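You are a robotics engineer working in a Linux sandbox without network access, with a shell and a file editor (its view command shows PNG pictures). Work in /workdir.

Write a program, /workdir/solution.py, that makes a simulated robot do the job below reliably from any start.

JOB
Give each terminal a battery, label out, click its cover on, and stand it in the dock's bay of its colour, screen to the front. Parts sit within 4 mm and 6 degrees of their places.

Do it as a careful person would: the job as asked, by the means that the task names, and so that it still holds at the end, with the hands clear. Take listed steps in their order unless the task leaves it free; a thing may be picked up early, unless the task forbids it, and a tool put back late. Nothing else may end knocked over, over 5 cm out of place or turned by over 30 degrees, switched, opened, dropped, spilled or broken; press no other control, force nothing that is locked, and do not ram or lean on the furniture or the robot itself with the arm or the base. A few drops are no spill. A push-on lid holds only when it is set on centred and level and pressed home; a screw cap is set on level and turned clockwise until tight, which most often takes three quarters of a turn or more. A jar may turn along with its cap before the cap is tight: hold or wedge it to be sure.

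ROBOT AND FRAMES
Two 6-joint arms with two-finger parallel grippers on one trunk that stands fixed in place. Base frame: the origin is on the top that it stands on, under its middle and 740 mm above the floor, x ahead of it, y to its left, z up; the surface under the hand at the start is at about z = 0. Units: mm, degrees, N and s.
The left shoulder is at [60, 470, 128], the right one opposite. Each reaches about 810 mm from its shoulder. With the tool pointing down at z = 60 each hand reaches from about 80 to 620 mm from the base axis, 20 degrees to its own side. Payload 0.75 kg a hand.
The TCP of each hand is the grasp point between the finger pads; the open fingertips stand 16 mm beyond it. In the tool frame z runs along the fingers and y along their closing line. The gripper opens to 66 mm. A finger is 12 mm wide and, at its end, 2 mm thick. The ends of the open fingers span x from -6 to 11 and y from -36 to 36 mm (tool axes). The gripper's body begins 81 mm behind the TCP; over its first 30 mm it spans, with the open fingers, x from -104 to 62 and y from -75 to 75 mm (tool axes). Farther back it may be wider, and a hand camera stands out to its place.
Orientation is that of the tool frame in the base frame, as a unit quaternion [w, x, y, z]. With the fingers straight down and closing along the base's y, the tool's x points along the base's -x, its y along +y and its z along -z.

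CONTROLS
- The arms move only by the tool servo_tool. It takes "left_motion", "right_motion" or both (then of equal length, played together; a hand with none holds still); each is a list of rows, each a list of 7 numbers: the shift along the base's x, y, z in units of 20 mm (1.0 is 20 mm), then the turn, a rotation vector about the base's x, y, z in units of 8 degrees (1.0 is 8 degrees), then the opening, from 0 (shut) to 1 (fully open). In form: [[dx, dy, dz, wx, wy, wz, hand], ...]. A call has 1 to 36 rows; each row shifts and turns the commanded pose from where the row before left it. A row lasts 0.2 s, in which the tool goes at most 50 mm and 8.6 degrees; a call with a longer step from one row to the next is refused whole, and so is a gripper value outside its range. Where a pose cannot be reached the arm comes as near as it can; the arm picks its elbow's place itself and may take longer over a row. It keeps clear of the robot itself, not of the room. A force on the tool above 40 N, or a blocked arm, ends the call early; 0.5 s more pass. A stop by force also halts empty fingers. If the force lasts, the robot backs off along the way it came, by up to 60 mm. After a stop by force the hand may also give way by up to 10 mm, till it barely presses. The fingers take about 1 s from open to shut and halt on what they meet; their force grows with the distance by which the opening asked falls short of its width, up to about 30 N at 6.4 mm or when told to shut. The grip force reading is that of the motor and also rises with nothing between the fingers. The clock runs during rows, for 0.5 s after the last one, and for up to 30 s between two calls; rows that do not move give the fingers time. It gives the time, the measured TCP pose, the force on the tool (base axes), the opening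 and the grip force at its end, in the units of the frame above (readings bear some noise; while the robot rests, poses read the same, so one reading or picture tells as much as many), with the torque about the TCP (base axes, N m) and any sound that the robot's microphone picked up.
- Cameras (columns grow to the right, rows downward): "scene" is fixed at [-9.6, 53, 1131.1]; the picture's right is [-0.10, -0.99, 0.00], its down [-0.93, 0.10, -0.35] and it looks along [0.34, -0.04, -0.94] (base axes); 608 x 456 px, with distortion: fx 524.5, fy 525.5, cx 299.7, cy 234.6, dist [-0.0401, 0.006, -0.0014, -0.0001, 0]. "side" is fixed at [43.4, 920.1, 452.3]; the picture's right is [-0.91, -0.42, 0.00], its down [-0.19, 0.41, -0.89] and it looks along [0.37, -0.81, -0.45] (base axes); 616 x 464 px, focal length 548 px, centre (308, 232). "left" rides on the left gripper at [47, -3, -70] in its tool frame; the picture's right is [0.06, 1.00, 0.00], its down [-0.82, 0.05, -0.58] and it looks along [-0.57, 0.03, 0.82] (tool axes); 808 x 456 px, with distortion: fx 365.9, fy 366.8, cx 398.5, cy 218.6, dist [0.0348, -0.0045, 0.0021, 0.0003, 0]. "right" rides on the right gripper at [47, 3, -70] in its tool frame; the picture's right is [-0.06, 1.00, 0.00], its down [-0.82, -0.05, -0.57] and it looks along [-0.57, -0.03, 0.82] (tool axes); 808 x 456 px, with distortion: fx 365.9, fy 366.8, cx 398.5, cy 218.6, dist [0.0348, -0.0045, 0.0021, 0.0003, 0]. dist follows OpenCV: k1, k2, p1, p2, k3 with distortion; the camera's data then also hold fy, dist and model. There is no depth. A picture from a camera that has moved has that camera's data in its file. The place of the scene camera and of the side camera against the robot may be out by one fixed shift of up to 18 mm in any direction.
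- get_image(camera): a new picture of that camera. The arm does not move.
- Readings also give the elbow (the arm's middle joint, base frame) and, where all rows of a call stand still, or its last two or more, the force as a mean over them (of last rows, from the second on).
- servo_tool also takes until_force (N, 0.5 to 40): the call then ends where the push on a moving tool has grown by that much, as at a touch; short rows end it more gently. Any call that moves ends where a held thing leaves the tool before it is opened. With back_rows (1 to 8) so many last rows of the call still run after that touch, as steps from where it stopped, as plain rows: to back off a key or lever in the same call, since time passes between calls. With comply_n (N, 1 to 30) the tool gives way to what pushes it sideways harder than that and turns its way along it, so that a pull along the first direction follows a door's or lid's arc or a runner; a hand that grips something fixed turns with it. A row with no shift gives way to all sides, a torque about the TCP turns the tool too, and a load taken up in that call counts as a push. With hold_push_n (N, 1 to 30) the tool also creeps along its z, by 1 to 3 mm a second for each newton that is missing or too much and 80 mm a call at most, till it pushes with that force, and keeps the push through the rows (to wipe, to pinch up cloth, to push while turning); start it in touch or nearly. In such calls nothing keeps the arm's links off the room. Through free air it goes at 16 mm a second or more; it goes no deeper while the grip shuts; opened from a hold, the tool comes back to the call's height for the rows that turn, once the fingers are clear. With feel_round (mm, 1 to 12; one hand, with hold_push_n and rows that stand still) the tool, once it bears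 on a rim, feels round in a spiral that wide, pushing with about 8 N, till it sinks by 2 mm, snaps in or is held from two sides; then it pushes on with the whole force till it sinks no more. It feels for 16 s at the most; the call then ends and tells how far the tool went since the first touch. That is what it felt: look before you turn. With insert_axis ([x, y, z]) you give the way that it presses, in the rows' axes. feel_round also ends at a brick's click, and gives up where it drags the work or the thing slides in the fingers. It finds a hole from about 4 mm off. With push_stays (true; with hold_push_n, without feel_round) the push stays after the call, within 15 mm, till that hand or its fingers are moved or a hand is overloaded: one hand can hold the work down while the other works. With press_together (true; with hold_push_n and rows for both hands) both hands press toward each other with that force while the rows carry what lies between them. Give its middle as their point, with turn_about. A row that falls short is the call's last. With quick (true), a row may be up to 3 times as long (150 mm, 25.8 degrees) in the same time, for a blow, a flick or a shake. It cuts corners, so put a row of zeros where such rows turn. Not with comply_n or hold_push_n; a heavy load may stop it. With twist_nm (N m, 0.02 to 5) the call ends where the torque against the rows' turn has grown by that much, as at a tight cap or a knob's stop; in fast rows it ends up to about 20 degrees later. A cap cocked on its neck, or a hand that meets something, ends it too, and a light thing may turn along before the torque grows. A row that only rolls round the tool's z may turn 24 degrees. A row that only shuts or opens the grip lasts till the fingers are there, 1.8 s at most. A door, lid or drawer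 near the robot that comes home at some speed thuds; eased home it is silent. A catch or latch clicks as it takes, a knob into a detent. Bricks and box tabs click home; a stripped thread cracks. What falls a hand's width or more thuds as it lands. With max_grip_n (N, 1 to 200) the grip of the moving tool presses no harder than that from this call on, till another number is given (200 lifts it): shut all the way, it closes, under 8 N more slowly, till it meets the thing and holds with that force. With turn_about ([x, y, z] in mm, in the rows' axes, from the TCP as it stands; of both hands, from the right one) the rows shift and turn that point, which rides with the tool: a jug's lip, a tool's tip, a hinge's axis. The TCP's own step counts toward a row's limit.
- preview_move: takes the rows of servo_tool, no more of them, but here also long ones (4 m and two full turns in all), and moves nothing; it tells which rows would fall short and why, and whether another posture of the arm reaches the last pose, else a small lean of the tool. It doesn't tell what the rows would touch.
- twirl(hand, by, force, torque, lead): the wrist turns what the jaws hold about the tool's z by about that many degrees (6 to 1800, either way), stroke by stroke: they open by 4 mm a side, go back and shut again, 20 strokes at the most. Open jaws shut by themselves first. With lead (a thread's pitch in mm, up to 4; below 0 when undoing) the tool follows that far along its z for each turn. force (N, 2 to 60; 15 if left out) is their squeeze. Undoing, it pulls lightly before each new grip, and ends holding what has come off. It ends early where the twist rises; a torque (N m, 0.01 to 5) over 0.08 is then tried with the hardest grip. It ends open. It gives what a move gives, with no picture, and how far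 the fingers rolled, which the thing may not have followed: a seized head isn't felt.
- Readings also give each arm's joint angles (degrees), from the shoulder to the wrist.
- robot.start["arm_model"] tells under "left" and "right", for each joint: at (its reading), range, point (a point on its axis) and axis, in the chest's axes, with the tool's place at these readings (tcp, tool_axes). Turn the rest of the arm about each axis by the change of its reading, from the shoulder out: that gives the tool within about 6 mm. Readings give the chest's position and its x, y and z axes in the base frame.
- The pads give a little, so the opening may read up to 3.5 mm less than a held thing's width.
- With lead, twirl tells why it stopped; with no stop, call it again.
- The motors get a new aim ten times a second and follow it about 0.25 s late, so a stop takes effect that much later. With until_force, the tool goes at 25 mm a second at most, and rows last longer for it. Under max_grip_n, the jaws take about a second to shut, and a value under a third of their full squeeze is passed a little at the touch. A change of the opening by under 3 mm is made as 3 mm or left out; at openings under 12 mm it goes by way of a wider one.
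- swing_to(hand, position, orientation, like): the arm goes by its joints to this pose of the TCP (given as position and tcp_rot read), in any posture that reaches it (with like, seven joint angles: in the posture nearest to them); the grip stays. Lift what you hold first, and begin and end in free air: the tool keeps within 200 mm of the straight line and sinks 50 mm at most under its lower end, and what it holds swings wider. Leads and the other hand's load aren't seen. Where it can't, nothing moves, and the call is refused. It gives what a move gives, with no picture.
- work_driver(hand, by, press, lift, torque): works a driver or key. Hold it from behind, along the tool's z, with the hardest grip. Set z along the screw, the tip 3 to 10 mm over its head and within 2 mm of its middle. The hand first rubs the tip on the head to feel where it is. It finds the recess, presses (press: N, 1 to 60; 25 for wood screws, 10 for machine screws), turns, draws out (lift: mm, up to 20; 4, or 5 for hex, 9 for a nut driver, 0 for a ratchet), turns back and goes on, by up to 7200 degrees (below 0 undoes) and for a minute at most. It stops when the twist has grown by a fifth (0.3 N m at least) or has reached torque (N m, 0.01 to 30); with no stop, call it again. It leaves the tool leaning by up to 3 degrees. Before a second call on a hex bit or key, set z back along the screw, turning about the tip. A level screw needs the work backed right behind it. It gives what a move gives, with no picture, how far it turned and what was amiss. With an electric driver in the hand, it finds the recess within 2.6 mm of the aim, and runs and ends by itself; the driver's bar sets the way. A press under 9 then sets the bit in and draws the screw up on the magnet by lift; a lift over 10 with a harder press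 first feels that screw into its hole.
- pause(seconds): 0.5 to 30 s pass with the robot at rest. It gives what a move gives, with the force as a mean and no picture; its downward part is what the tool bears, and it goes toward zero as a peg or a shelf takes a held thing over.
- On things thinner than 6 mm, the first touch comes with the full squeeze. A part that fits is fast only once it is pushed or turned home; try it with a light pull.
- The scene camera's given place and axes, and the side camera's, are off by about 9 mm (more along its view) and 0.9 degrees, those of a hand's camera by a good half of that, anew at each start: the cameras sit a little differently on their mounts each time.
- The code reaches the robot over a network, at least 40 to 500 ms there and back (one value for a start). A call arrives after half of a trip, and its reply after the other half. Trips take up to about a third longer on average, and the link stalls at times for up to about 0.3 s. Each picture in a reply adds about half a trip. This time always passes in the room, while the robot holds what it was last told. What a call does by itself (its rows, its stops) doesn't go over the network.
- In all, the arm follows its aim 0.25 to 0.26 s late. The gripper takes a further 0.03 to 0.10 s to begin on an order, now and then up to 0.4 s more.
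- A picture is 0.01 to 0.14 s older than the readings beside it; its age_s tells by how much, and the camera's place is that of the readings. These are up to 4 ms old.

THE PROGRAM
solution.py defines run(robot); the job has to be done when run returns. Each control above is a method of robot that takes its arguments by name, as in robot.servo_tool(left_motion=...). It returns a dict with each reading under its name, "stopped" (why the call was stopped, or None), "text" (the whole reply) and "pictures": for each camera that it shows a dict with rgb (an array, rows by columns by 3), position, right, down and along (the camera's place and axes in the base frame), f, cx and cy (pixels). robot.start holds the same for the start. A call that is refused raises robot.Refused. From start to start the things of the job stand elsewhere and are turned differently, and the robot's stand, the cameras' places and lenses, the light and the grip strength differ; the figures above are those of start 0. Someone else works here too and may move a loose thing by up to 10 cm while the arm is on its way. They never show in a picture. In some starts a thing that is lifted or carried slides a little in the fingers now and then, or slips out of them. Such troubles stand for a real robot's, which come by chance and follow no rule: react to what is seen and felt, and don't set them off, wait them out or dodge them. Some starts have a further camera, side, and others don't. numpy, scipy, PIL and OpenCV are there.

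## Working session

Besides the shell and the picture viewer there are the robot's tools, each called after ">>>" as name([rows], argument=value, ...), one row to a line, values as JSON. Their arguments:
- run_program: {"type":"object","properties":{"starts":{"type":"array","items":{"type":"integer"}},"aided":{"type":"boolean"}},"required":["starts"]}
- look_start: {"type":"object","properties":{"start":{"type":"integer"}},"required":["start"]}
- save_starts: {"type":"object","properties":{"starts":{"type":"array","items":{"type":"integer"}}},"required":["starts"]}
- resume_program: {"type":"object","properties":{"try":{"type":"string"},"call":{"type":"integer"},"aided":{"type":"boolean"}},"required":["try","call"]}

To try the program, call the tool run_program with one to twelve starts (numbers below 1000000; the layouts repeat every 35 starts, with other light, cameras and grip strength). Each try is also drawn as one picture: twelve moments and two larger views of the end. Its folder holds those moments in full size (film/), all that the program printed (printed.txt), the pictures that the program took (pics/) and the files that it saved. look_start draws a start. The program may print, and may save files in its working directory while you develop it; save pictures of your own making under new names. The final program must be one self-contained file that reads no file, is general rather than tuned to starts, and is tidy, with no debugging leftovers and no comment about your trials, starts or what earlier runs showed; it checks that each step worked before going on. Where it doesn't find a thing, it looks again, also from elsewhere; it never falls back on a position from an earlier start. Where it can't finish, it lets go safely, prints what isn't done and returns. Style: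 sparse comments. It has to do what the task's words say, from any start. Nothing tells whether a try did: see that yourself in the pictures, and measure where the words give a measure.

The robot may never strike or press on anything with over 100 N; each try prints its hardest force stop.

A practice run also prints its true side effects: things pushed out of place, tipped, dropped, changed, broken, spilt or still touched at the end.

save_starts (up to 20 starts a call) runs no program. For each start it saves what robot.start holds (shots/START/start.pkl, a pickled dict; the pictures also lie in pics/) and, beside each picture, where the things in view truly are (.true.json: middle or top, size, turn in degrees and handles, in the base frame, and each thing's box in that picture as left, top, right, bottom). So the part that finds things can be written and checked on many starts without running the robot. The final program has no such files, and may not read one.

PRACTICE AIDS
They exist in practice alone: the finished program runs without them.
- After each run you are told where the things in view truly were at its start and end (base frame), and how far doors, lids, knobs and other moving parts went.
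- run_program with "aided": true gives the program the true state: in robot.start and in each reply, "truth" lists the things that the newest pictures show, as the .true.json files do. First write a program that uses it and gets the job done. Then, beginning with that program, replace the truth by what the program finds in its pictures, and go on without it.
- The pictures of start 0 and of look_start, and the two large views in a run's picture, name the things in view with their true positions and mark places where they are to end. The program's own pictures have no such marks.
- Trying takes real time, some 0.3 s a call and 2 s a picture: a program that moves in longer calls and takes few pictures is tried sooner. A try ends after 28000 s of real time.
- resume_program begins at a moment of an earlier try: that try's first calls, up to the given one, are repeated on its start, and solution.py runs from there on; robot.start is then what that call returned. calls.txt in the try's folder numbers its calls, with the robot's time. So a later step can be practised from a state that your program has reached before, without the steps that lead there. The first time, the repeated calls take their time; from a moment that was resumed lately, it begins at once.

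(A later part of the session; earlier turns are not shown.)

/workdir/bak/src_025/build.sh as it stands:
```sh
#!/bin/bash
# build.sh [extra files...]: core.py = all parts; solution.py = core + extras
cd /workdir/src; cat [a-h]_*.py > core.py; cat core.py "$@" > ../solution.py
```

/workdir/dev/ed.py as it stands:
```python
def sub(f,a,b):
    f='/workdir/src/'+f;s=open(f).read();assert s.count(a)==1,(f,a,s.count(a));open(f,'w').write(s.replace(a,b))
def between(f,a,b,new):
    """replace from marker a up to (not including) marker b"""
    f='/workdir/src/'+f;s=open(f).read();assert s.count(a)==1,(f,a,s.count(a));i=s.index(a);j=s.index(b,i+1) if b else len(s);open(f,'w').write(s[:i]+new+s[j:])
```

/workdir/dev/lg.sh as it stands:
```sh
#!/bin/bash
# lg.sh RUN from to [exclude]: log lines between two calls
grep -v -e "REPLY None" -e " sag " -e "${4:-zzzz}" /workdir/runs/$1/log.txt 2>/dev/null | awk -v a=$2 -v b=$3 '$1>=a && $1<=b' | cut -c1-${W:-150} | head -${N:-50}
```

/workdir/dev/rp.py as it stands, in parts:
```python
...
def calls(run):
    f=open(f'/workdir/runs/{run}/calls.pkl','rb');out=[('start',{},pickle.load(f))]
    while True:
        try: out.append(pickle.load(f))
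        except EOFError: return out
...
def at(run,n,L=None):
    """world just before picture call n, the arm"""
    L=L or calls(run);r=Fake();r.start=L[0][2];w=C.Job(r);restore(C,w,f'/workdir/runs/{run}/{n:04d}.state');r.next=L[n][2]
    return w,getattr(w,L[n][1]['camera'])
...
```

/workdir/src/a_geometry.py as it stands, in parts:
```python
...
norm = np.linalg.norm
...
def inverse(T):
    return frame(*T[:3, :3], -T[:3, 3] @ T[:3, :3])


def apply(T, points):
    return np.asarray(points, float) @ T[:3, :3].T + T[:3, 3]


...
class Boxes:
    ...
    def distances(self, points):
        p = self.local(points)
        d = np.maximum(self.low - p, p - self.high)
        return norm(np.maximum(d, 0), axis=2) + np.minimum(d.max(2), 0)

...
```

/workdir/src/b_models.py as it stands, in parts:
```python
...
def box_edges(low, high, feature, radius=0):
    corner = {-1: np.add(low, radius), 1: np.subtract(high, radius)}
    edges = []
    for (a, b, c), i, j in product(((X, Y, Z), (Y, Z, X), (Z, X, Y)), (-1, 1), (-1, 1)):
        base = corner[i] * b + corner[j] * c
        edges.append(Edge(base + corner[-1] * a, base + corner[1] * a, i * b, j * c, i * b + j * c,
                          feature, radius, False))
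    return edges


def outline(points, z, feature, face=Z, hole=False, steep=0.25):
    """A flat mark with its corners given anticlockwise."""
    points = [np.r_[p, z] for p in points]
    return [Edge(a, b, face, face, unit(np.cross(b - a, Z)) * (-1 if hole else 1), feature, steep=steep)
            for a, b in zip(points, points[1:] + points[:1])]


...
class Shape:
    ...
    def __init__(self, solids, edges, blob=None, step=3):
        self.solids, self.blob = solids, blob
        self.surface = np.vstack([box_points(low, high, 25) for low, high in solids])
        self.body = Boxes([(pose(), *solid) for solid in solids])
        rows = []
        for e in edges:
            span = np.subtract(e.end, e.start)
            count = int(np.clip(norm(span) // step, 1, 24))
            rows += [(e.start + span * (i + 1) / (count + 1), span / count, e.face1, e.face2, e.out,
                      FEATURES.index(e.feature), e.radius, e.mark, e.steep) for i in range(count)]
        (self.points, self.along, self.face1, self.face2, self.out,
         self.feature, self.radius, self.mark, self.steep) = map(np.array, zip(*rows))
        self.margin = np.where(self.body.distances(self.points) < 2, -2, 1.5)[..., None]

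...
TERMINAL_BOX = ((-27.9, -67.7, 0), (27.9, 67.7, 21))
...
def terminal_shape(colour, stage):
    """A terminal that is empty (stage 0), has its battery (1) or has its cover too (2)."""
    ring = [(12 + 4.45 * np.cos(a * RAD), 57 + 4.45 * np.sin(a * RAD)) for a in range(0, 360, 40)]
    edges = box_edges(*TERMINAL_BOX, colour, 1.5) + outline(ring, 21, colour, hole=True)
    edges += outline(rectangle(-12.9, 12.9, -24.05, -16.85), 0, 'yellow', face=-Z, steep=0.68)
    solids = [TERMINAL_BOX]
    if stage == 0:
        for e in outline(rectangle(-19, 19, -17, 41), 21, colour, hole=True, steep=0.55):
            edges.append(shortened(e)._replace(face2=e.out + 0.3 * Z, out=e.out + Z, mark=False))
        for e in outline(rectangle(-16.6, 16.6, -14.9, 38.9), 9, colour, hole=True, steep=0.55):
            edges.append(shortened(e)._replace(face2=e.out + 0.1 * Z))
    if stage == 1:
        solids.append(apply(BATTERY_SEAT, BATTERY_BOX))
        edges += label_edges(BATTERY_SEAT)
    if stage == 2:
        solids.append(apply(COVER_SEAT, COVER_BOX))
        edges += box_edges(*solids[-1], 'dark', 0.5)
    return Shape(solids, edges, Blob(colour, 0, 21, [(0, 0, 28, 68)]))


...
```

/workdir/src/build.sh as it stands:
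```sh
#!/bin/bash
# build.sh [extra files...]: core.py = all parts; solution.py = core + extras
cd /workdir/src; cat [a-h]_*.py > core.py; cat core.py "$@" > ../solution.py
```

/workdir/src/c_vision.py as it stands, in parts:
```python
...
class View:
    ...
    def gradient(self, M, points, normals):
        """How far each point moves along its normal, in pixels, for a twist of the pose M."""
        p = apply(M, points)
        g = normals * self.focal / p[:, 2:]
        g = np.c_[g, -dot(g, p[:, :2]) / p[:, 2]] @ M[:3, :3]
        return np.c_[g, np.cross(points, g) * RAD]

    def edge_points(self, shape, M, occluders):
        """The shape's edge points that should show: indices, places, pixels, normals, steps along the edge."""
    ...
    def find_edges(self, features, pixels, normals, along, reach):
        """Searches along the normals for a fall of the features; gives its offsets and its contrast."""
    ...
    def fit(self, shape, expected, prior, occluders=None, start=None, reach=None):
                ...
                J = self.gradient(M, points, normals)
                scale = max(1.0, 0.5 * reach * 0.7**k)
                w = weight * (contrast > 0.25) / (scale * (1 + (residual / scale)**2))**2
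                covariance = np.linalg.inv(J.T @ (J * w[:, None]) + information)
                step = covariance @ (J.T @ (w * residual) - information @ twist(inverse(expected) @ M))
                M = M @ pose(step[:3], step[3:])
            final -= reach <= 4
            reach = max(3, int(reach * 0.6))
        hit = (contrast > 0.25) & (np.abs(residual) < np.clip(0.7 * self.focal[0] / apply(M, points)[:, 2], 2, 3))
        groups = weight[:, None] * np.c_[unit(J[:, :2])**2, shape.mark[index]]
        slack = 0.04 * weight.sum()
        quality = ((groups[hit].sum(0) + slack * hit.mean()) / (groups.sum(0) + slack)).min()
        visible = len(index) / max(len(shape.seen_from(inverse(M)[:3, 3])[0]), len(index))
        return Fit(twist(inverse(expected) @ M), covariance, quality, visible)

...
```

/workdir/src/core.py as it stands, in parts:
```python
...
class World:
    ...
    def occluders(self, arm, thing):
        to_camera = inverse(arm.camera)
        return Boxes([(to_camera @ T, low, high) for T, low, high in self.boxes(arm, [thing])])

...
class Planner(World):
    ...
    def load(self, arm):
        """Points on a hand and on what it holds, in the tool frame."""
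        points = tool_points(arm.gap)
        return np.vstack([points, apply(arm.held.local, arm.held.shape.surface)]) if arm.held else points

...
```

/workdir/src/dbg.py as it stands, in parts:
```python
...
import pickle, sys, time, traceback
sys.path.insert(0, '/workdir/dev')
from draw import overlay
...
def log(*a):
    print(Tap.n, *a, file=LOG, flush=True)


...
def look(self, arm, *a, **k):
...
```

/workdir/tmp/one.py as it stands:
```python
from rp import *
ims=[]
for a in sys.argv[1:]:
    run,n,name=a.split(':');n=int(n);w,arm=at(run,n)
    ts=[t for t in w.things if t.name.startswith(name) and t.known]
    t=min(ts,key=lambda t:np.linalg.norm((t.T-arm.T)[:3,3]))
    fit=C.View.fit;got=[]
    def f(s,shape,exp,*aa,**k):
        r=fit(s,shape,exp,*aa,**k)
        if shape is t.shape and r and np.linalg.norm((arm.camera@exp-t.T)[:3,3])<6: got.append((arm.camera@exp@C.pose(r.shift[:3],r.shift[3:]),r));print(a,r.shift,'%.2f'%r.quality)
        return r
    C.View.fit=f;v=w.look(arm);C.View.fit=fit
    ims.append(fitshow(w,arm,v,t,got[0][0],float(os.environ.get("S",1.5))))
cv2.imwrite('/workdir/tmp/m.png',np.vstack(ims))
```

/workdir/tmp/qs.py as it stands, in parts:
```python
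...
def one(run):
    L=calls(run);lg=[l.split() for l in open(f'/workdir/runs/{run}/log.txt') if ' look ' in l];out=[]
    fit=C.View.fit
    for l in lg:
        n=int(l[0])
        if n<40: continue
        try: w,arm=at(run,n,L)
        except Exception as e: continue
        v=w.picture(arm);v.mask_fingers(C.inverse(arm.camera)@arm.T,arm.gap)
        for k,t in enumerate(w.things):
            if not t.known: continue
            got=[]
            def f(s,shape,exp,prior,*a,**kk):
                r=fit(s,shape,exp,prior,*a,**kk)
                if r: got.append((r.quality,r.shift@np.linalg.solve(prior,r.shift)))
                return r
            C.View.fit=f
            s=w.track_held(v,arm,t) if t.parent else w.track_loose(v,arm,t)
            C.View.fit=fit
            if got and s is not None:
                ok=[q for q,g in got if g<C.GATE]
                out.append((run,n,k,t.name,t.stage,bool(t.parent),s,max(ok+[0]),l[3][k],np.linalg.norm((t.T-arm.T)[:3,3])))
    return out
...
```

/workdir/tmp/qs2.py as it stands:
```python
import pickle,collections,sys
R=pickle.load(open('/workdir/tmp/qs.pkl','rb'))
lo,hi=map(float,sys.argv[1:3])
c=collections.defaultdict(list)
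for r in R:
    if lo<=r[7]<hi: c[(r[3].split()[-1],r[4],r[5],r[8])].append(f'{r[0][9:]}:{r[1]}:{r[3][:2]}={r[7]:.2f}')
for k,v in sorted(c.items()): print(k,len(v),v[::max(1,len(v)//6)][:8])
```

View /workdir/tmp/m.png

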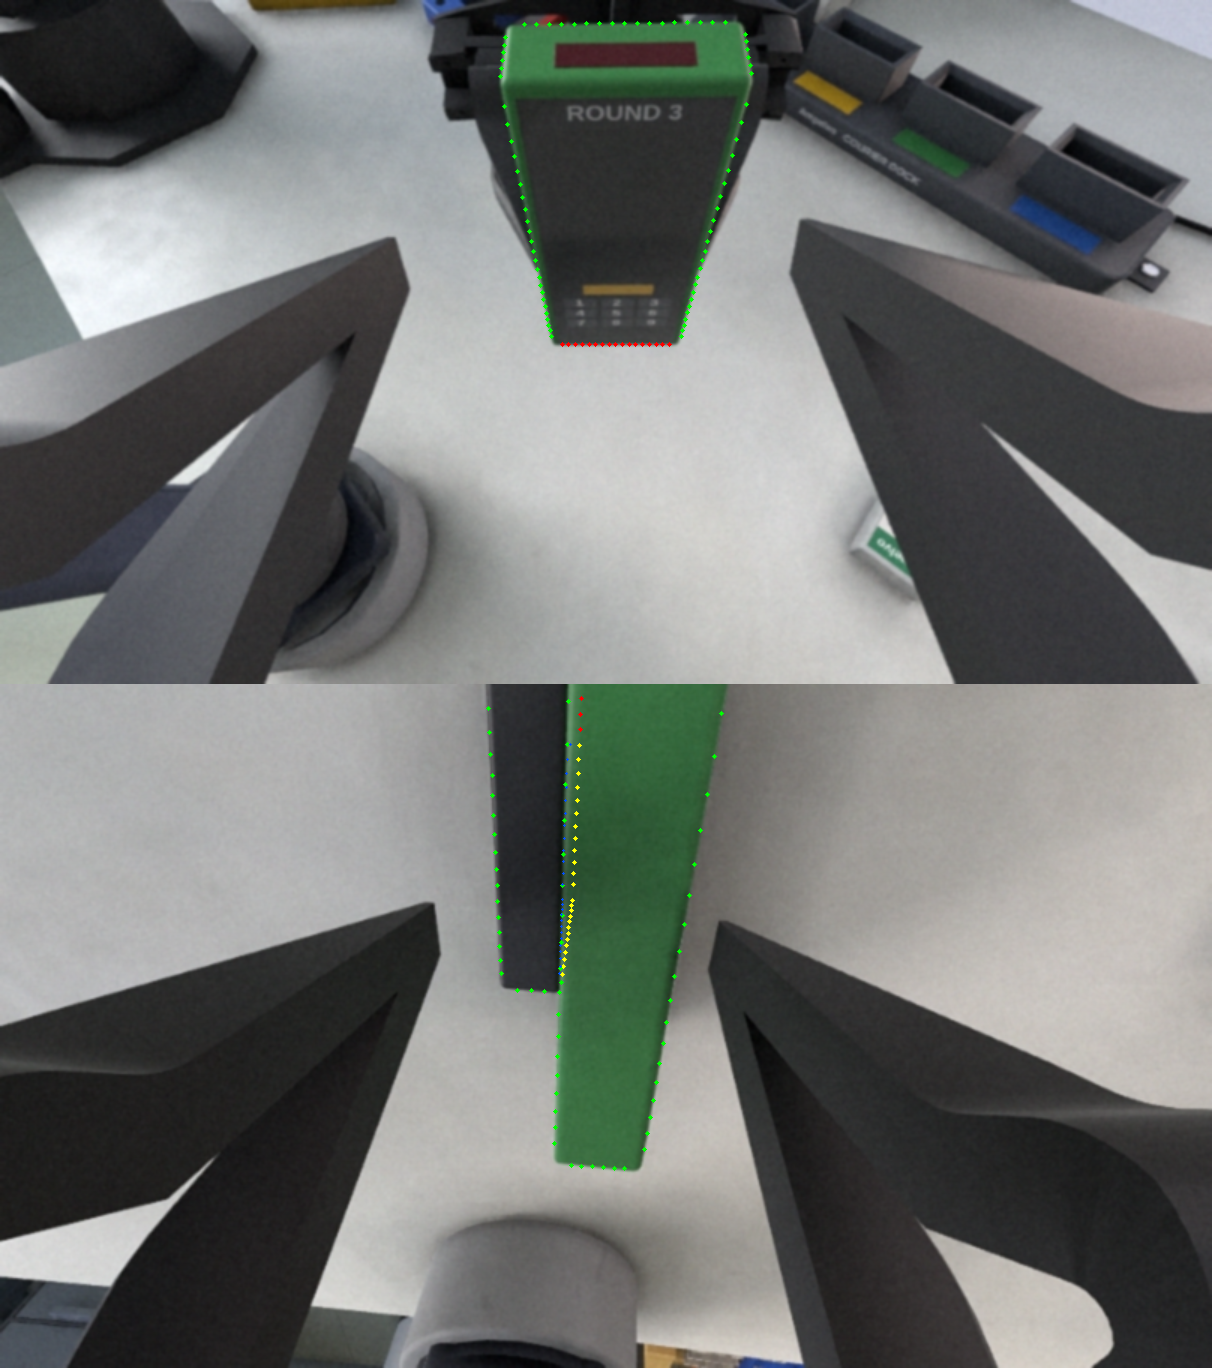

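```bash
cd /workdir; cat > tmp/e.py <<'E'
import sys;sys.path.insert(0,'/workdir/dev')
from ed import *
sub('b_models.py','np.where(self.body.distances(self.points) < 2, -2, 1.5)[..., None]','np.minimum(self.body.distances(self.points) - 0.5, 1.5)[..., None]')
between('c_vision.py','        hit = (contrast > 0.25)','        slack =','''        per_mm = self.focal[0] / apply(M, points)[:, 2]
        hit = (contrast > 0.25) & (np.abs(residual) < np.clip(0.7 * per_mm, 2, 3))
        groups = weight[:, None] * np.c_[np.abs(J[:, :2]) / per_mm[:, None], shape.mark[index]]
''')
E
python3 tmp/e.py; src/build.sh dbg.py; cat > tmp/well.py <<'E'
from rp import *
rows={k:[] for k in range(4)}
for run in sys.argv[1:]:
    L=calls(run);lg=[l.split() for l in open(f'/workdir/runs/{run}/log.txt') if ' look ' in l]
    for l in lg:
        n=int(l[0])
        if n<40 or '+' not in l[3][1:5]: continue
        w,arm=at(run,n,L)
        ts=[t for t in w.terminals if t.known and t.stage==0 and np.linalg.norm((t.T-arm.camera)[:3,3])<190]
        if not ts: continue
        v=w.look(arm)
        for t in ts:
            if not t.seen: continue
            M=C.inverse(arm.camera)@t.T
            i,pts,px,nm,al=v.edge_points(t.shape,M,w.occluders(arm,t))
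            if not len(i): continue
            off,con=v.find_edges(t.shape.feature[i],px,nm,al,7);J=v.gradient(M,pts,nm)
            fl=(np.abs(pts[:,2]-9)<.01)&(con>.25)
            for k,s in enumerate((pts[:,0]<-16,pts[:,0]>16,pts[:,1]<-14,pts[:,1]>38)):
                s=s&fl
                if s.sum()>3: rows[k].append((J[s,k//2].mean(),J[s,2].mean(),np.median(off[s])))
for k,r in rows.items():
    r=np.array(r);x=np.linalg.lstsq(r[:,:2],r[:,2],rcond=None)[0];print(k,len(r),x.round(2),'rms %.2f -> %.2f'%(np.sqrt((r[:,2]**2).mean()),(r[:,2]-r[:,:2]@x).std()))
E
./py tmp/well.py 025_start{36,69,1,7,13,0}
```

```text
0 220 [ 0.  -0.6] rms 0.70 -> 0.51
1 239 [-0.1 -0.1] rms 0.90 -> 0.59
2 226 [ 0.1 -0.1] rms 0.61 -> 0.50
3 9 [-0.5  0.7] rms 2.30 -> 0.76
```

```bash
cd /workdir; sed -i 's/rectangle(-16.6, 16.6, -14.9, 38.9)/rectangle(-16.6, 16.6, -14.9, 38.2)/' src/b_models.py; src/build.sh dbg.py; ./py tmp/qs.py $(ls runs | grep ^025); ./py tmp/qs2.py 0 0.6; echo; ./py tmp/qs2.py 0.6 0.7
```

```text
[  12    3    3   13   30   26  135  666  232 7633]
[   2    0    0    1    3    0   29  557  114 3417]
('battery', 0, False, '+') 1 ['3:357:ba=0.08']
('battery', 0, False, 'x') 1 ['0:482:ba=0.00']
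('cover', 0, False, '+') 4 ['13:513:co=0.41', '22:246:co=0.03', '22:355:co=0.58', '22:364:co=0.58']
('cover', 0, False, 'x') 14 ['13:504:co=0.19', '22:223:co=0.00', '22:232:co=0.00', '22:254:co=0.29', '22:336:co=0.38', '22:361:co=0.43', '22:492:co=0.37']
('dock', 0, False, 'x') 1 ['22:133:do=0.48']
('terminal', 0, False, '+') 1 ['22:83:gr=0.43']
('terminal', 0, False, 'x') 40 ['2:325:re=0.40', '22:211:gr=0.42', '22:235:gr=0.07', '22:312:gr=0.44', '22:456:gr=0.44', '22:578:gr=0.45', '69:138:bl=0.38']
('terminal', 2, False, '+') 2 ['2:580:bl=0.46', '2:601:bl=0.45']
('terminal', 2, False, 'x') 21 ['0:1002:gr=0.16', '16:400:re=0.54', '25:701:re=0.51', '69:517:gr=0.51', '69:523:gr=0.59', '69:549:gr=0.57', '69:556:gr=0.52']
('terminal', 2, True, '+') 2 ['13:119:gr=0.51', '25:168:gr=0.48']

('battery', 0, False, '+') 16 ['0:262:ba=0.65', '0:511:ba=0.69', '2:186:ba=0.63', '2:230:ba=0.63', '2:252:ba=0.66', '2:522:ba=0.68', '2:570:ba=0.68', '69:350:ba=0.62']
('battery', 0, True, 'x') 1 ['13:65:ba=0.63']
('cover', 0, False, '+') 18 ['1:533:co=0.60', '22:235:co=0.65', '22:309:co=0.64', '22:357:co=0.69', '22:461:co=0.62', '22:581:co=0.63']
('cover', 0, False, '.') 1 ['22:317:co=0.61']
('cover', 0, True, '+') 1 ['36:80:co=0.62']
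('dock', 0, False, '.') 1 ['22:137:do=0.66']
('dock', 0, False, 'x') 1 ['2:361:do=0.61']
('terminal', 0, False, '+') 31 ['0:90:re=0.67', '2:243:re=0.70', '22:209:gr=0.62', '22:299:gr=0.62', '22:476:gr=0.66', '69:80:gr=0.65', '7:177:bl=0.70']
('terminal', 0, False, 'x') 2 ['22:230:gr=0.65', '22:304:gr=0.65']
('terminal', 2, False, '+') 41 ['0:1018:gr=0.61', '13:542:re=0.67', '2:164:gr=0.67', '2:584:gr=0.67', '2:599:bl=0.61', '2:611:gr=0.68', '29:576:gr=0.62']
('terminal', 2, False, '.') 1 ['2:592:bl=0.69']
('terminal', 2, False, 'x') 5 ['13:588:bl=0.66', '2:519:bl=0.61', '2:536:bl=0.61', '2:567:bl=0.61', '29:443:re=0.66']
('terminal', 2, True, '+') 15 ['0:164:gr=0.70', '0:176:gr=0.69', '0:292:gr=0.67', '1:141:gr=0.67', '25:436:re=0.68', '69:656:bl=0.61', '7:148:gr=0.68', '7:491:bl=0.66']
('terminal', 2, True, 'x') 1 ['2:632:bl=0.68']
```

```bash
cd /workdir; sed -i 's/^cv2.imwrite.*/ims+=[ims[0]*0]*(len(ims)%2)\ncv2.imwrite("\/workdir\/tmp\/m.png",np.vstack([np.hstack(ims[i:i+2]) for i in range(0,len(ims),2)]))/' tmp/one.py; S=1 ./py tmp/one.py 025_start13:119:green 025_start25:168:green 025_start2:580:blue 025_start16:400:red 025_start69:517:green 025_start22:211:green | awk '!s[$1]++'
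```

```text
025_start13:119:green [ 0.7  0.4 -0.8 -0.8 -0.1  0. ] 0.50
025_start25:168:green [ 0.6  0.2 -0.3 -0.9 -0.  -0.2] 0.45
025_start2:580:blue [ 0.2 -0.5 -0.2 -0.  -0.   0.4] 0.46
025_start16:400:red [ 0.   0.  -0.   0.1  0.   0. ] 0.53
025_start69:517:green [-0.1  0.3 -0.1 -0.   0.   0. ] 0.35
025_start22:211:green [-0.3  0.5 -0.2  0.1 -0.   0. ] 0.42
```

View /workdir/tmp/m.png

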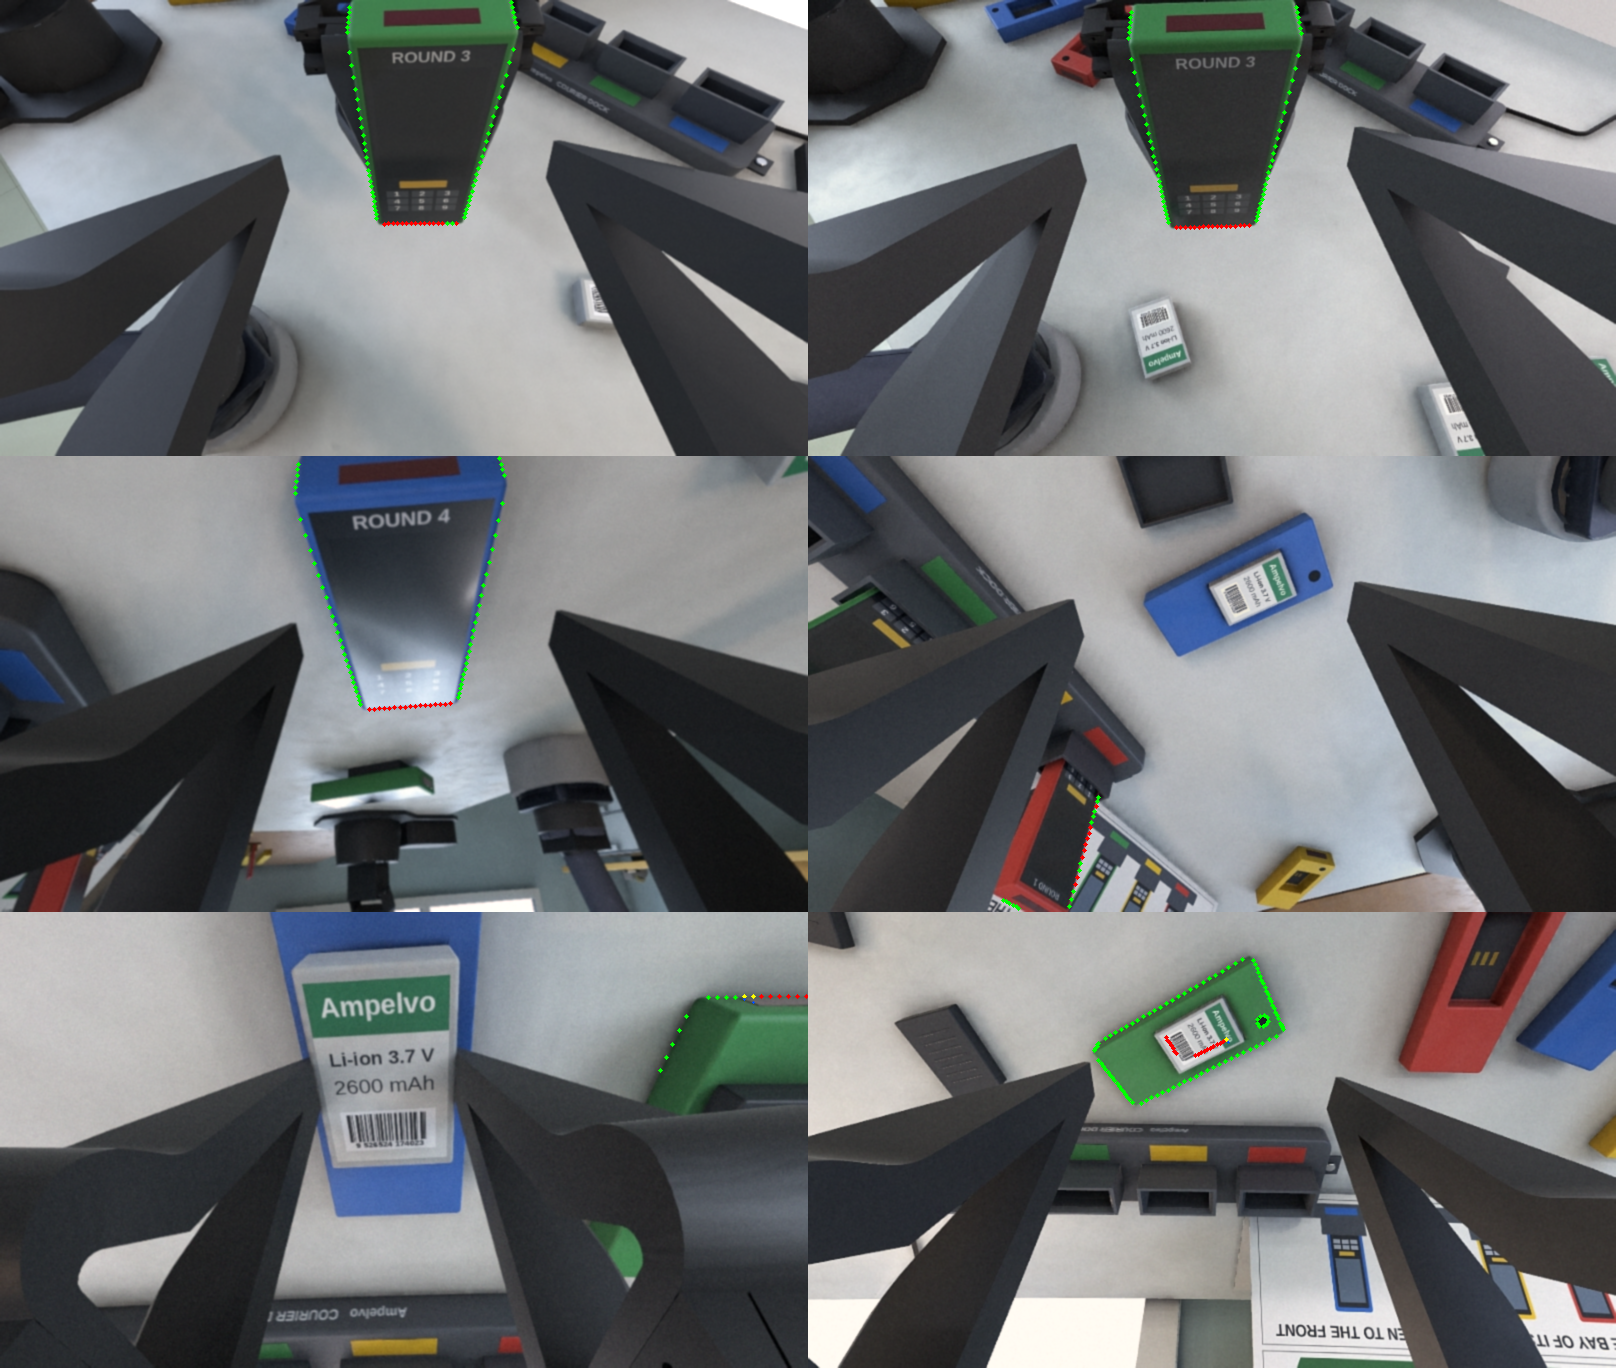

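```bash
cd /workdir; cat > tmp/e.py <<'E'
import sys;sys.path.insert(0,'/workdir/dev')
from ed import *
sub('b_models.py','((X, Y, Z), (Y, Z, X), (Z, X, Y))','((X, Y, Z), (Y, X, Z), (Z, X, Y))')
sub('b_models.py','''    edges = box_edges(*TERMINAL_BOX, colour, 1.5) + outline(ring, 21, colour, hole=True)
''','''    # In a flat view the screen hides the coloured rim behind it.
    edges = [e._replace(steep=-0.7) if e.face2[2] < 0 else e for e in box_edges(*TERMINAL_BOX, colour, 1.5)]
    edges += outline(ring, 21, colour, hole=True)
''')
E
python3 tmp/e.py; src/build.sh dbg.py; ./py tmp/qs.py $(ls runs | grep ^025); ./py tmp/qs2.py 0 0.6; echo; ./py tmp/qs2.py 0.6 0.7
```

```text
[  12    3    3   13   27   26   93   90  195 8290]
[   2    0    0    1    1    0   11   19   76 4014]
('battery', 0, False, '+') 1 ['3:357:ba=0.08']
('battery', 0, False, 'x') 1 ['0:482:ba=0.00']
('cover', 0, False, '+') 4 ['13:513:co=0.41', '22:246:co=0.03', '22:355:co=0.58', '22:364:co=0.58']
('cover', 0, False, 'x') 14 ['13:504:co=0.19', '22:223:co=0.00', '22:232:co=0.00', '22:254:co=0.29', '22:336:co=0.38', '22:361:co=0.43', '22:492:co=0.37']
('dock', 0, False, 'x') 1 ['22:133:do=0.48']
('terminal', 0, False, '+') 1 ['22:83:gr=0.43']
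('terminal', 0, False, 'x') 40 ['2:325:re=0.40', '22:211:gr=0.42', '22:235:gr=0.07', '22:312:gr=0.44', '22:456:gr=0.44', '22:578:gr=0.45', '69:138:bl=0.38']
('terminal', 2, False, '+') 1 ['2:486:gr=0.60']
('terminal', 2, False, 'x') 21 ['0:1002:gr=0.16', '16:400:re=0.54', '25:701:re=0.51', '69:517:gr=0.51', '69:523:gr=0.59', '69:549:gr=0.57', '69:556:gr=0.52']

('battery', 0, False, '+') 16 ['0:262:ba=0.65', '0:511:ba=0.69', '2:186:ba=0.63', '2:230:ba=0.63', '2:252:ba=0.66', '2:522:ba=0.68', '2:570:ba=0.68', '69:350:ba=0.62']
('battery', 0, True, 'x') 1 ['13:65:ba=0.63']
('cover', 0, False, '+') 18 ['1:533:co=0.60', '22:235:co=0.65', '22:309:co=0.64', '22:357:co=0.69', '22:461:co=0.62', '22:581:co=0.63']
('cover', 0, False, '.') 1 ['22:317:co=0.61']
('cover', 0, True, '+') 1 ['36:80:co=0.62']
('dock', 0, False, '.') 1 ['22:137:do=0.66']
('dock', 0, False, 'x') 1 ['2:361:do=0.61']
('terminal', 0, False, '+') 31 ['0:90:re=0.67', '2:243:re=0.70', '22:209:gr=0.62', '22:299:gr=0.62', '22:476:gr=0.66', '69:80:gr=0.65', '7:177:bl=0.70']
('terminal', 0, False, 'x') 2 ['22:230:gr=0.65', '22:304:gr=0.65']
('terminal', 2, False, '+') 14 ['0:1018:gr=0.61', '13:513:gr=0.64', '2:164:gr=0.67', '2:578:bl=0.61', '2:599:bl=0.61', '69:543:gr=0.62', '69:565:gr=0.68']
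('terminal', 2, False, 'x') 5 ['13:588:bl=0.66', '2:519:bl=0.61', '2:536:bl=0.61', '2:567:bl=0.61', '29:443:re=0.66']
('terminal', 2, True, '+') 2 ['2:628:bl=0.67', '25:436:re=0.68']
```

```bash
cd /workdir; ./py - <<'E'
import pickle
R=pickle.load(open('/workdir/tmp/qs.pkl','rb'))
print([f'{r[0][9:]}:{r[1]}:{r[3]}:{r[4]}:{int(r[5])}:{r[6]}={r[7]:.2f}' for r in R if r[9]<100 and r[7]<.75])
E
S=1 ./py tmp/one.py 025_start36:80:cover 025_start13:65:battery 025_start3:357:battery 025_start22:83:green 025_start7:177:blue 025_start0:90:red | awk '!s[$1]++'
```

```text
['0:482:battery:0:0:False=0.00', '0:511:battery:0:0:True=0.69', '0:1018:blue terminal:2:1:True=0.74', '1:65:cover:0:1:True=0.74', '1:533:cover:0:0:True=0.60', '13:65:battery:0:1:True=0.63', '13:588:blue terminal:2:0:True=0.66', '2:527:blue terminal:2:0:True=0.73', '2:529:blue terminal:2:0:False=0.34', '2:628:blue terminal:2:1:True=0.67', '22:359:cover:0:0:True=0.65', '22:361:cover:0:0:False=0.43', '25:436:red terminal:2:1:True=0.68', '29:63:green terminal:0:0:True=0.63', '36:80:cover:0:1:True=0.62', '36:394:red terminal:2:0:False=0.00', '69:82:green terminal:0:0:True=0.69', '69:266:red terminal:0:0:True=0.68', '69:268:red terminal:0:0:True=0.72', '69:281:red terminal:0:0:True=0.72', '69:294:red terminal:0:0:True=0.72', '69:320:red terminal:0:0:True=0.72']
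025_start36:80:cover [ 0.   0.4  1.1  0.1  0.1 -0.2] 0.62
025_start13:65:battery [-0.5  0.2 -0.3 -0.   0.1  0. ] 0.35
025_start3:357:battery [ 0. -0.  0. -0. -0. -0.] 0.00
025_start22:83:green [-0.7  0.1  0.2 -0.1  0.   0.1] 0.40
025_start7:177:blue [-0.3  0.  -0.3  0.  -0.  -0. ] 0.70
025_start0:90:red [-0.3 -0.3 -0.8 -0.   0.  -0. ] 0.67
```

View /workdir/tmp/m.png

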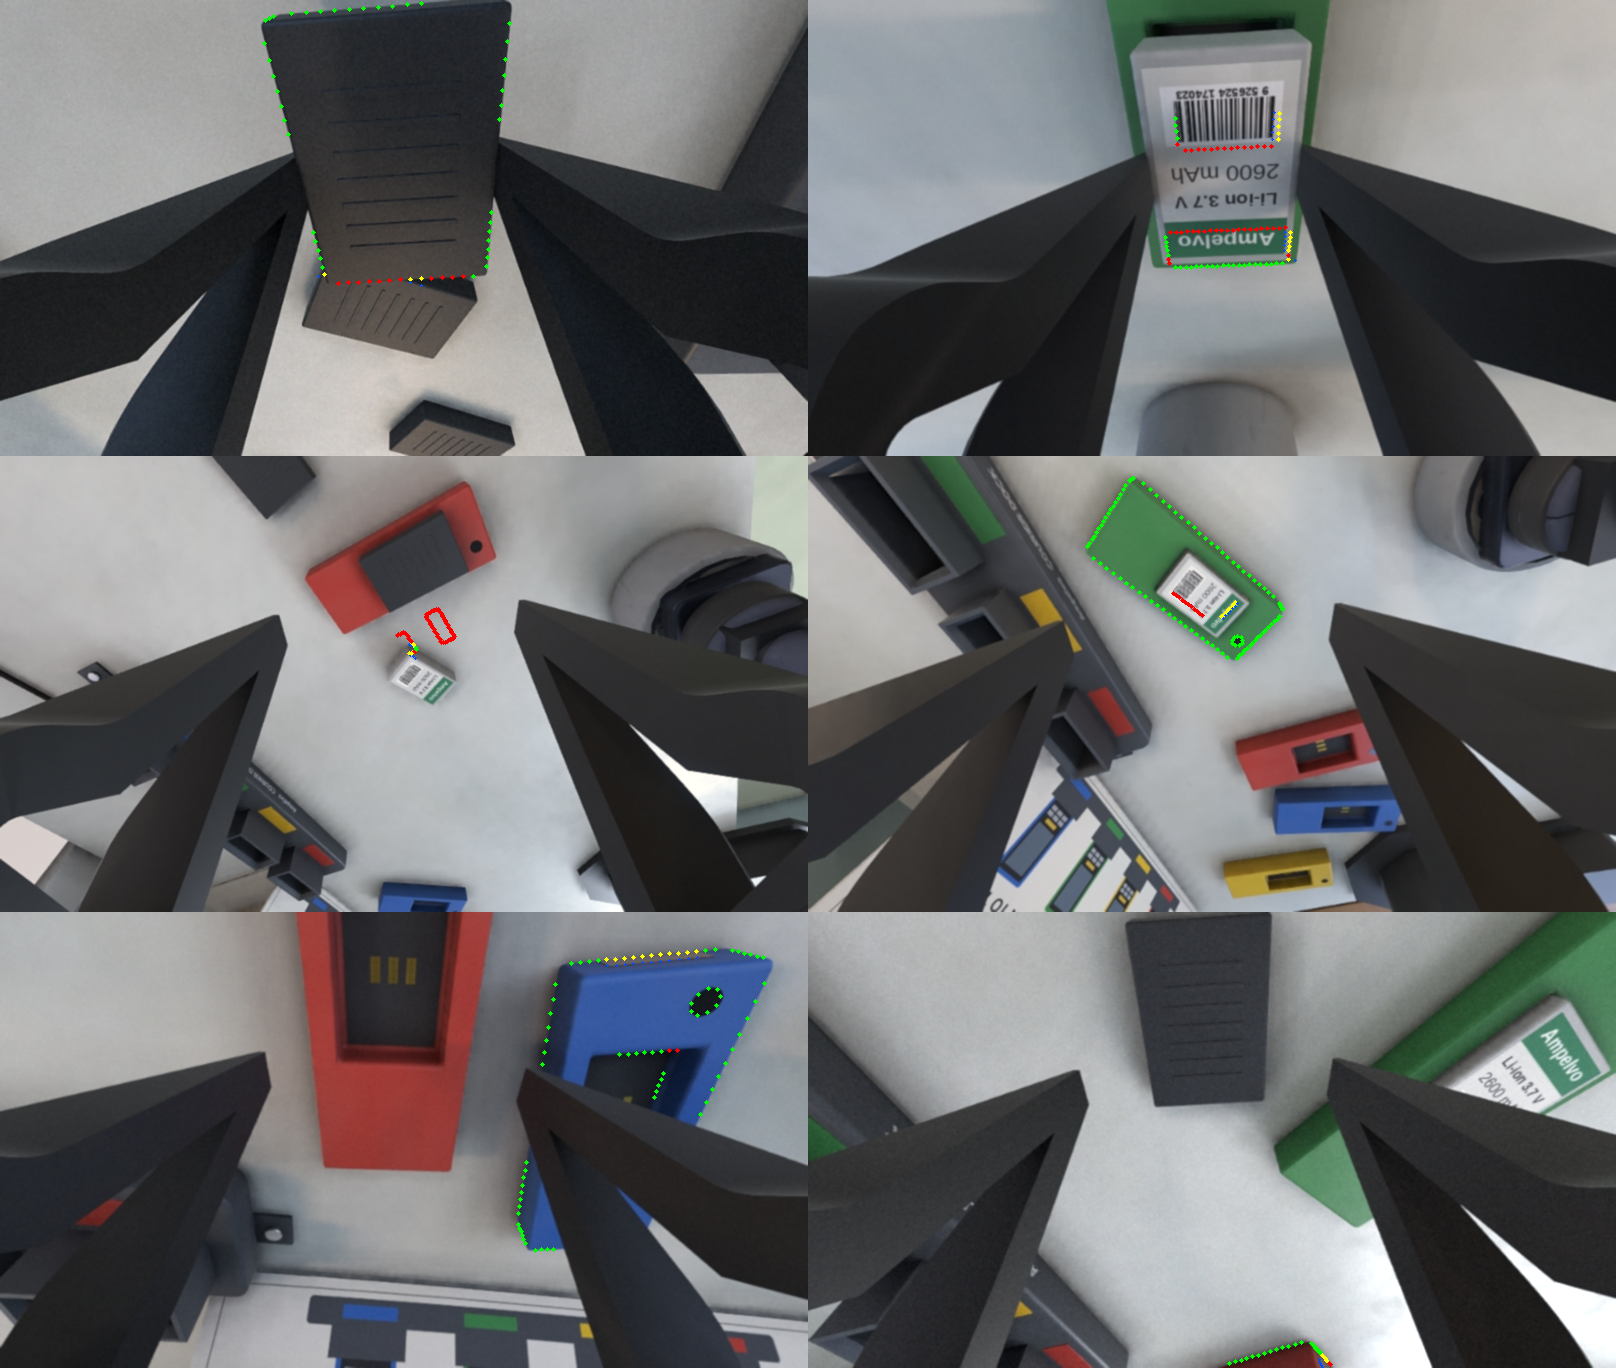

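```bash
cd /workdir; dev/lg.sh 025_start2 495 545; cat tmp/why.py; cat tmp/tumb.py
```

```text
497 look r ++..+.+ 2.0s
500 look l +x++... 0.5s
502 look r +...+++ 0.6s
504 look l ++.++.. 0.4s
506 look r ...+++. 0.4s
508 look l +..+... 0.4s
510 look r +...++. 0.3s
512 look l ++++... 0.4s
514 look r +...+++ 0.4s
517 look r ++..+.+ 0.3s
519 look r +...x+. 0.3s
522 look l +...+++ 1.1s
522 found blue terminal [ 251.2 -185.4   10.1   -6.3    3.  -155.8] 0 True
522 pick blue terminal right [ 251.2 -185.4   10.1   -6.3    3.  -155.8] [ -0.  -11.   20.  127.3 127.3   0. ]
525 look r ...++.. 0.1s
527 look r ...++.. 0.1s
527   align [1.6 0.2 0.6] 0.8
529 look r ....x.. 0.1s
529 SETBACK the blue terminal is not where it was
534 look r ++..+.. 1.5s
536 look r +...x+. 0.5s
539 look l +..._++ 1.1s
542 look l ++.+_.. 0.9s
545 look r ++..+.+ 1.7s
from rp import *
# why.py RUN:n ... : the searches in these pictures
tp=C.World.try_pose
def try_pose(s,view,arm,thing,T,sigma):
    r=tp(s,view,arm,thing,T,sigma)
    if r[0]>.45 or '-a' in sys.argv: print('    ',thing.name,'T' if sigma is C.TUMBLED else 'F',C.twist(T),'-> %.2f'%r[0],C.twist(r[1]))
    return r
C.World.try_pose=try_pose;ims=[]
for a in sys.argv[1:]:
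    if a[0]=='-': continue
    run,n=a.split(':');w,arm=at(run,int(n));v=w.look(arm,True);print(a,marks(w));ims.append(cv2.resize(overlay(C,w,arm,v),None,fx=.8,fy=.8))
ims+=[ims[0]*0]*(len(ims)%2)
cv2.imwrite('/workdir/tmp/m.png',np.vstack([np.hstack(ims[i:i+2]) for i in range(0,len(ims),2)]))
from rp import *
run,a,b=sys.argv[1],int(sys.argv[2]),int(sys.argv[3]);L=calls(run)
tp=C.World.try_pose;Q=[]
def try_pose(s,view,arm,thing,T,sigma):
    r=tp(s,view,arm,thing,T,sigma);Q.append((thing,r,np.linalg.norm((arm.camera-r[1])[:3,3])));return r
C.World.try_pose=try_pose
for n in range(a,min(b+1,len(L))):
    if L[n][0]!='get_image': continue
    w,arm=at(run,n,L);lost=[t for t in w.things if not t.known];Q.clear()
    for t in lost: t.astray=True;t.surroundings=lambda r:C.TABLE
    t0=time.process_time();v=w.look(arm,True)
    for t in lost:
        if t.known:
            q=max((r[0],d) for th,r,d in Q if th is t)
            print(n,t.name,C.twist(t.T@C.inverse(t.shape.lying(t.roll))),t.roll,t.awry(),'q %.2f d %.0f'%q)
    cv2.imwrite(f'/workdir/tmp/o_{n}.jpg',overlay(C,w,arm,v))
```

```bash
cd /workdir; grep -n -e SLIP -e found runs/025_start2/log.txt | head -20; dev/lg.sh 025_start2 478 497; ./py tmp/why.py 025_start2:490 025_start2:493 025_start2:497 025_start2:517 2>&1 | tail -40
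```

```text
141:114 SLIP green terminal 2 [139.8 -41.4 127.9  32.8  58.5  83.2]
149:124 found green terminal [117.  -51.1   1.    0.2   0.5  96.7] 0 False
169:137 SLIP green terminal 2 [224.7  64.1 118.7  28.8  43.  122. ]
207:177 found green terminal [ 164.7  119.8   32.8 -165.2   70.3   -3.3] 180 False
219:188 found green terminal [ 165.1  119.5   32.5 -164.7   69.9   -0.3] 180 False
231:199 found green terminal [ 165.1  119.6   32.5 -164.7   69.9   -0.7] 180 False
243:210 found green terminal [ 165.1  119.8   32.5 -164.8   70.    -0.8] 180 False
255:221 found green terminal [ 165.2  119.8   32.4 -164.7   69.9   -0.8] 180 False
267:232 found green terminal [ 165.3  119.8   32.5 -164.7   69.9   -0.7] 180 False
279:243 found green terminal [ 165.3  120.    32.4 -164.8   70.    -0.8] 180 False
291:254 found green terminal [ 165.3  120.1   32.5 -164.7   69.9   -0.6] 180 False
306:267 found green terminal [ 165.3  120.1   32.4 -164.7   69.9   -0.7] 180 False
321:280 found green terminal [ 165.4  120.1   32.6 -164.7   69.9   -0.7] 180 False
371:318 SLIP battery 0 [303.3   1.6  23.2   0.   -0.2  29.3]
378:327 found battery [303.7   1.9   8.8  -0.9   1.1  29.8] 0 True
573:478 SLIP blue terminal 2 [139.1 -46.8 208.1  37.5  83.1 101.8]
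616:522 found blue terminal [ 251.2 -185.4   10.1   -6.3    3.  -155.8] 0 True
673:578 found blue terminal [ 252.7 -187.9   32.  -174.9  -38.4    2.1] 180 False
700:599 found blue terminal [ 251.5 -188.    32.  -175.2  -36.6    1.8] 180 False
478 SLIP blue terminal 2 [139.1 -46.8 208.1  37.5  83.1 101.8]
480 SETBACK slip
486 look r +..+_.. 1.6s
488 look r +..+_+. 0.5s
491 look l +..+_.. 1.0s
494 look l ++.+_.. 0.7s
497 look r ++..+.+ 2.0s
Traceback (most recent call last):
  File "/workdir/tmp/why.py", line 11, in <module>
    run,n=a.split(':');w,arm=at(run,int(n));v=w.look(arm,True);print(a,marks(w));ims.append(cv2.resize(overlay(C,w,arm,v),None,fx=.8,fy=.8))
                             ~~^^^^^^^^^^^^
  File "/workdir/dev/rp.py", line 15, in at
    L=L or calls(run);r=Fake();r.start=L[0][2];w=C.Job(r);restore(C,w,f'/workdir/runs/{run}/{n:04d}.state');r.next=L[n][2]
                                                          ~~~~~~~^^^^^^^^^^^^^^^^^^^^^^^^^^^^^^^^^^^^^^^^^^
  File "/workdir/dev/st.py", line 3, in restore
    s=pickle.load(open(path,'rb'));w.filter.P=s['P'].astype(float);w.bays=s['bays']
                  ~~~~^^^^^^^^^^^
FileNotFoundError: [Errno 2] No such file or directory: '/workdir/runs/025_start2/0490.state'
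```

```bash
cd /workdir; dev/lg.sh 025_start2 177 195; ./py tmp/why.py 025_start2:486 025_start2:488 025_start2:494 025_start2:497 025_start2:534 025_start2:545 2>&1 | tail -60
```

```text
177 look l ++.+....... 0.5s
177 found green terminal [ 164.7  119.8   32.8 -165.2   70.3   -3.3] 180 False
177 pick green terminal left [ 165.9  119.5   32.6 -165.6   70.5    0. ] [ -0.  -5.   1.  -0.   0. -90.]
179 look l ...+....... 0.1s
181 look l ...x....... 0.1s
181 SETBACK the green terminal is not where it was
186 look l +..+.+++++. 1.3s
188 look l ++.+....... 0.3s
188 found green terminal [ 165.1  119.5   32.5 -164.7   69.9   -0.3] 180 False
188 pick green terminal left [ 165.4  120.    32.6 -165.7   70.3    0. ] [ -0.  -5.   1.  -0.   0. -90.]
190 look l ...+....... 0.1s
192 look l ...x....... 0.1s
192 SETBACK the green terminal is not where it was
025_start2:486 +..x_..
025_start2:488 +..+_+.
025_start2:494 ++.+_..
     blue terminal T [ 249.3 -192.    25.     0.     0.    30. ] -> 0.49 [ 253.7 -187.4   14.3    1.5   -4.6   24.6]
     blue terminal T [ 235.2 -200.1   52.9  -23.5   87.8   23.5] -> 0.47 [ 236.6 -195.2   58.6  -19.6   89.7   19.3]
     blue terminal T [ 263.4 -183.8   52.9   23.5  -87.8   23.5] -> 0.51 [ 263.  -182.4   56.3   19.5  -80.1   22. ]
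     blue terminal T [ 249.3 -192.    25.    -0.    -0.  -150. ] -> 0.50 [ 253.3 -187.9   15.7    5.6   -2.8 -155.6]
     blue terminal T [ 249.3 -192.    57.6  173.9   46.6   -0. ] -> 1.00 [ 253.5 -187.7   31.  -172.8  -38.3    2.1]
     blue terminal T [ 235.2 -200.1   52.9 -110.4  -29.6 -110.4] -> 0.47 [ 236.3 -195.9   54.9 -114.8  -26.5 -109.8]
     blue terminal T [ 234.  -202.2   82.9  -15.7   89.    15.7] -> 0.50 [ 235.8 -195.6   61.2  -20.2   92.5   18.7]
     blue terminal T [ 249.3 -196.7   55.    -0.    -0.  -160. ] -> 0.48 [ 253.7 -188.    16.4    6.8   -2.9 -155.5]
     blue terminal T [ 249.3 -196.7   87.6  177.3   31.3   -0. ] -> 1.00 [ 253.4 -187.9   31.6 -173.1  -38.2    1.5]
025_start2:497 ++..+.+
     blue terminal T [ 260.  -172.4   27.9   15.7  -89.    15.7] -> 0.50 [ 260.1 -183.5   49.5   17.4  -91.3   20.3]
     blue terminal T [ 244.7 -178.    32.6  177.3   31.3   -0. ] -> 1.00 [ 253.1 -187.6   31.4 -174.3  -38.7    3.1]
     blue terminal T [ 249.3 -192.    25.     0.     0.    20. ] -> 0.46 [ 253.1 -187.1   10.6    1.9   -5.5   24.6]
     blue terminal T [ 264.7 -186.4   52.9   15.7  -89.    15.7] -> 0.49 [ 260.2 -183.4   49.    17.3  -91.3   20.3]
     blue terminal T [ 249.3 -192.    57.6  177.3   31.3   -0. ] -> 1.00 [ 253.1 -187.6   31.3 -174.2  -38.7    3.2]
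     blue terminal T [ 244.7 -206.    87.6  177.3   31.3   -0. ] -> 1.00 [ 253.2 -187.6   31.3 -174.2  -38.6    3.3]
025_start2:534 ++..+..
     blue terminal T [ 254. -192.   25.    0.    0.   30.] -> 0.47 [ 252.2 -188.2   14.7   -1.2   -1.8   24.4]
     blue terminal T [ 268.1 -183.8   52.9   23.5  -87.8   23.5] -> 0.49 [ 260.1 -184.9   87.9   18.7  -83.4   19.6]
     blue terminal T [ 254. -192.   25.   -0.   -0. -150.] -> 0.48 [ 251.9 -188.5   15.1    1.8   -3.2 -155.8]
     blue terminal T [ 254.  -192.    57.6  173.9   46.6   -0. ] -> 1.00 [ 252.8 -188.1   30.9 -173.   -38.     1.5]
     blue terminal T [ 234.  -202.2   82.9  -15.7   89.    15.7] -> 0.48 [ 235.9 -196.1   60.4  -19.4   91.7   19. ]
     blue terminal T [ 249.3 -196.7   55.    -0.    -0.  -160. ] -> 0.57 [ 252.7 -188.5   16.5    5.5   -2.7 -155.8]
     blue terminal T [ 249.3 -196.7   87.6  177.3   31.3   -0. ] -> 1.00 [ 252.8 -188.1   31.4 -173.2  -38.     1.6]
025_start2:545 ++..+.+
```

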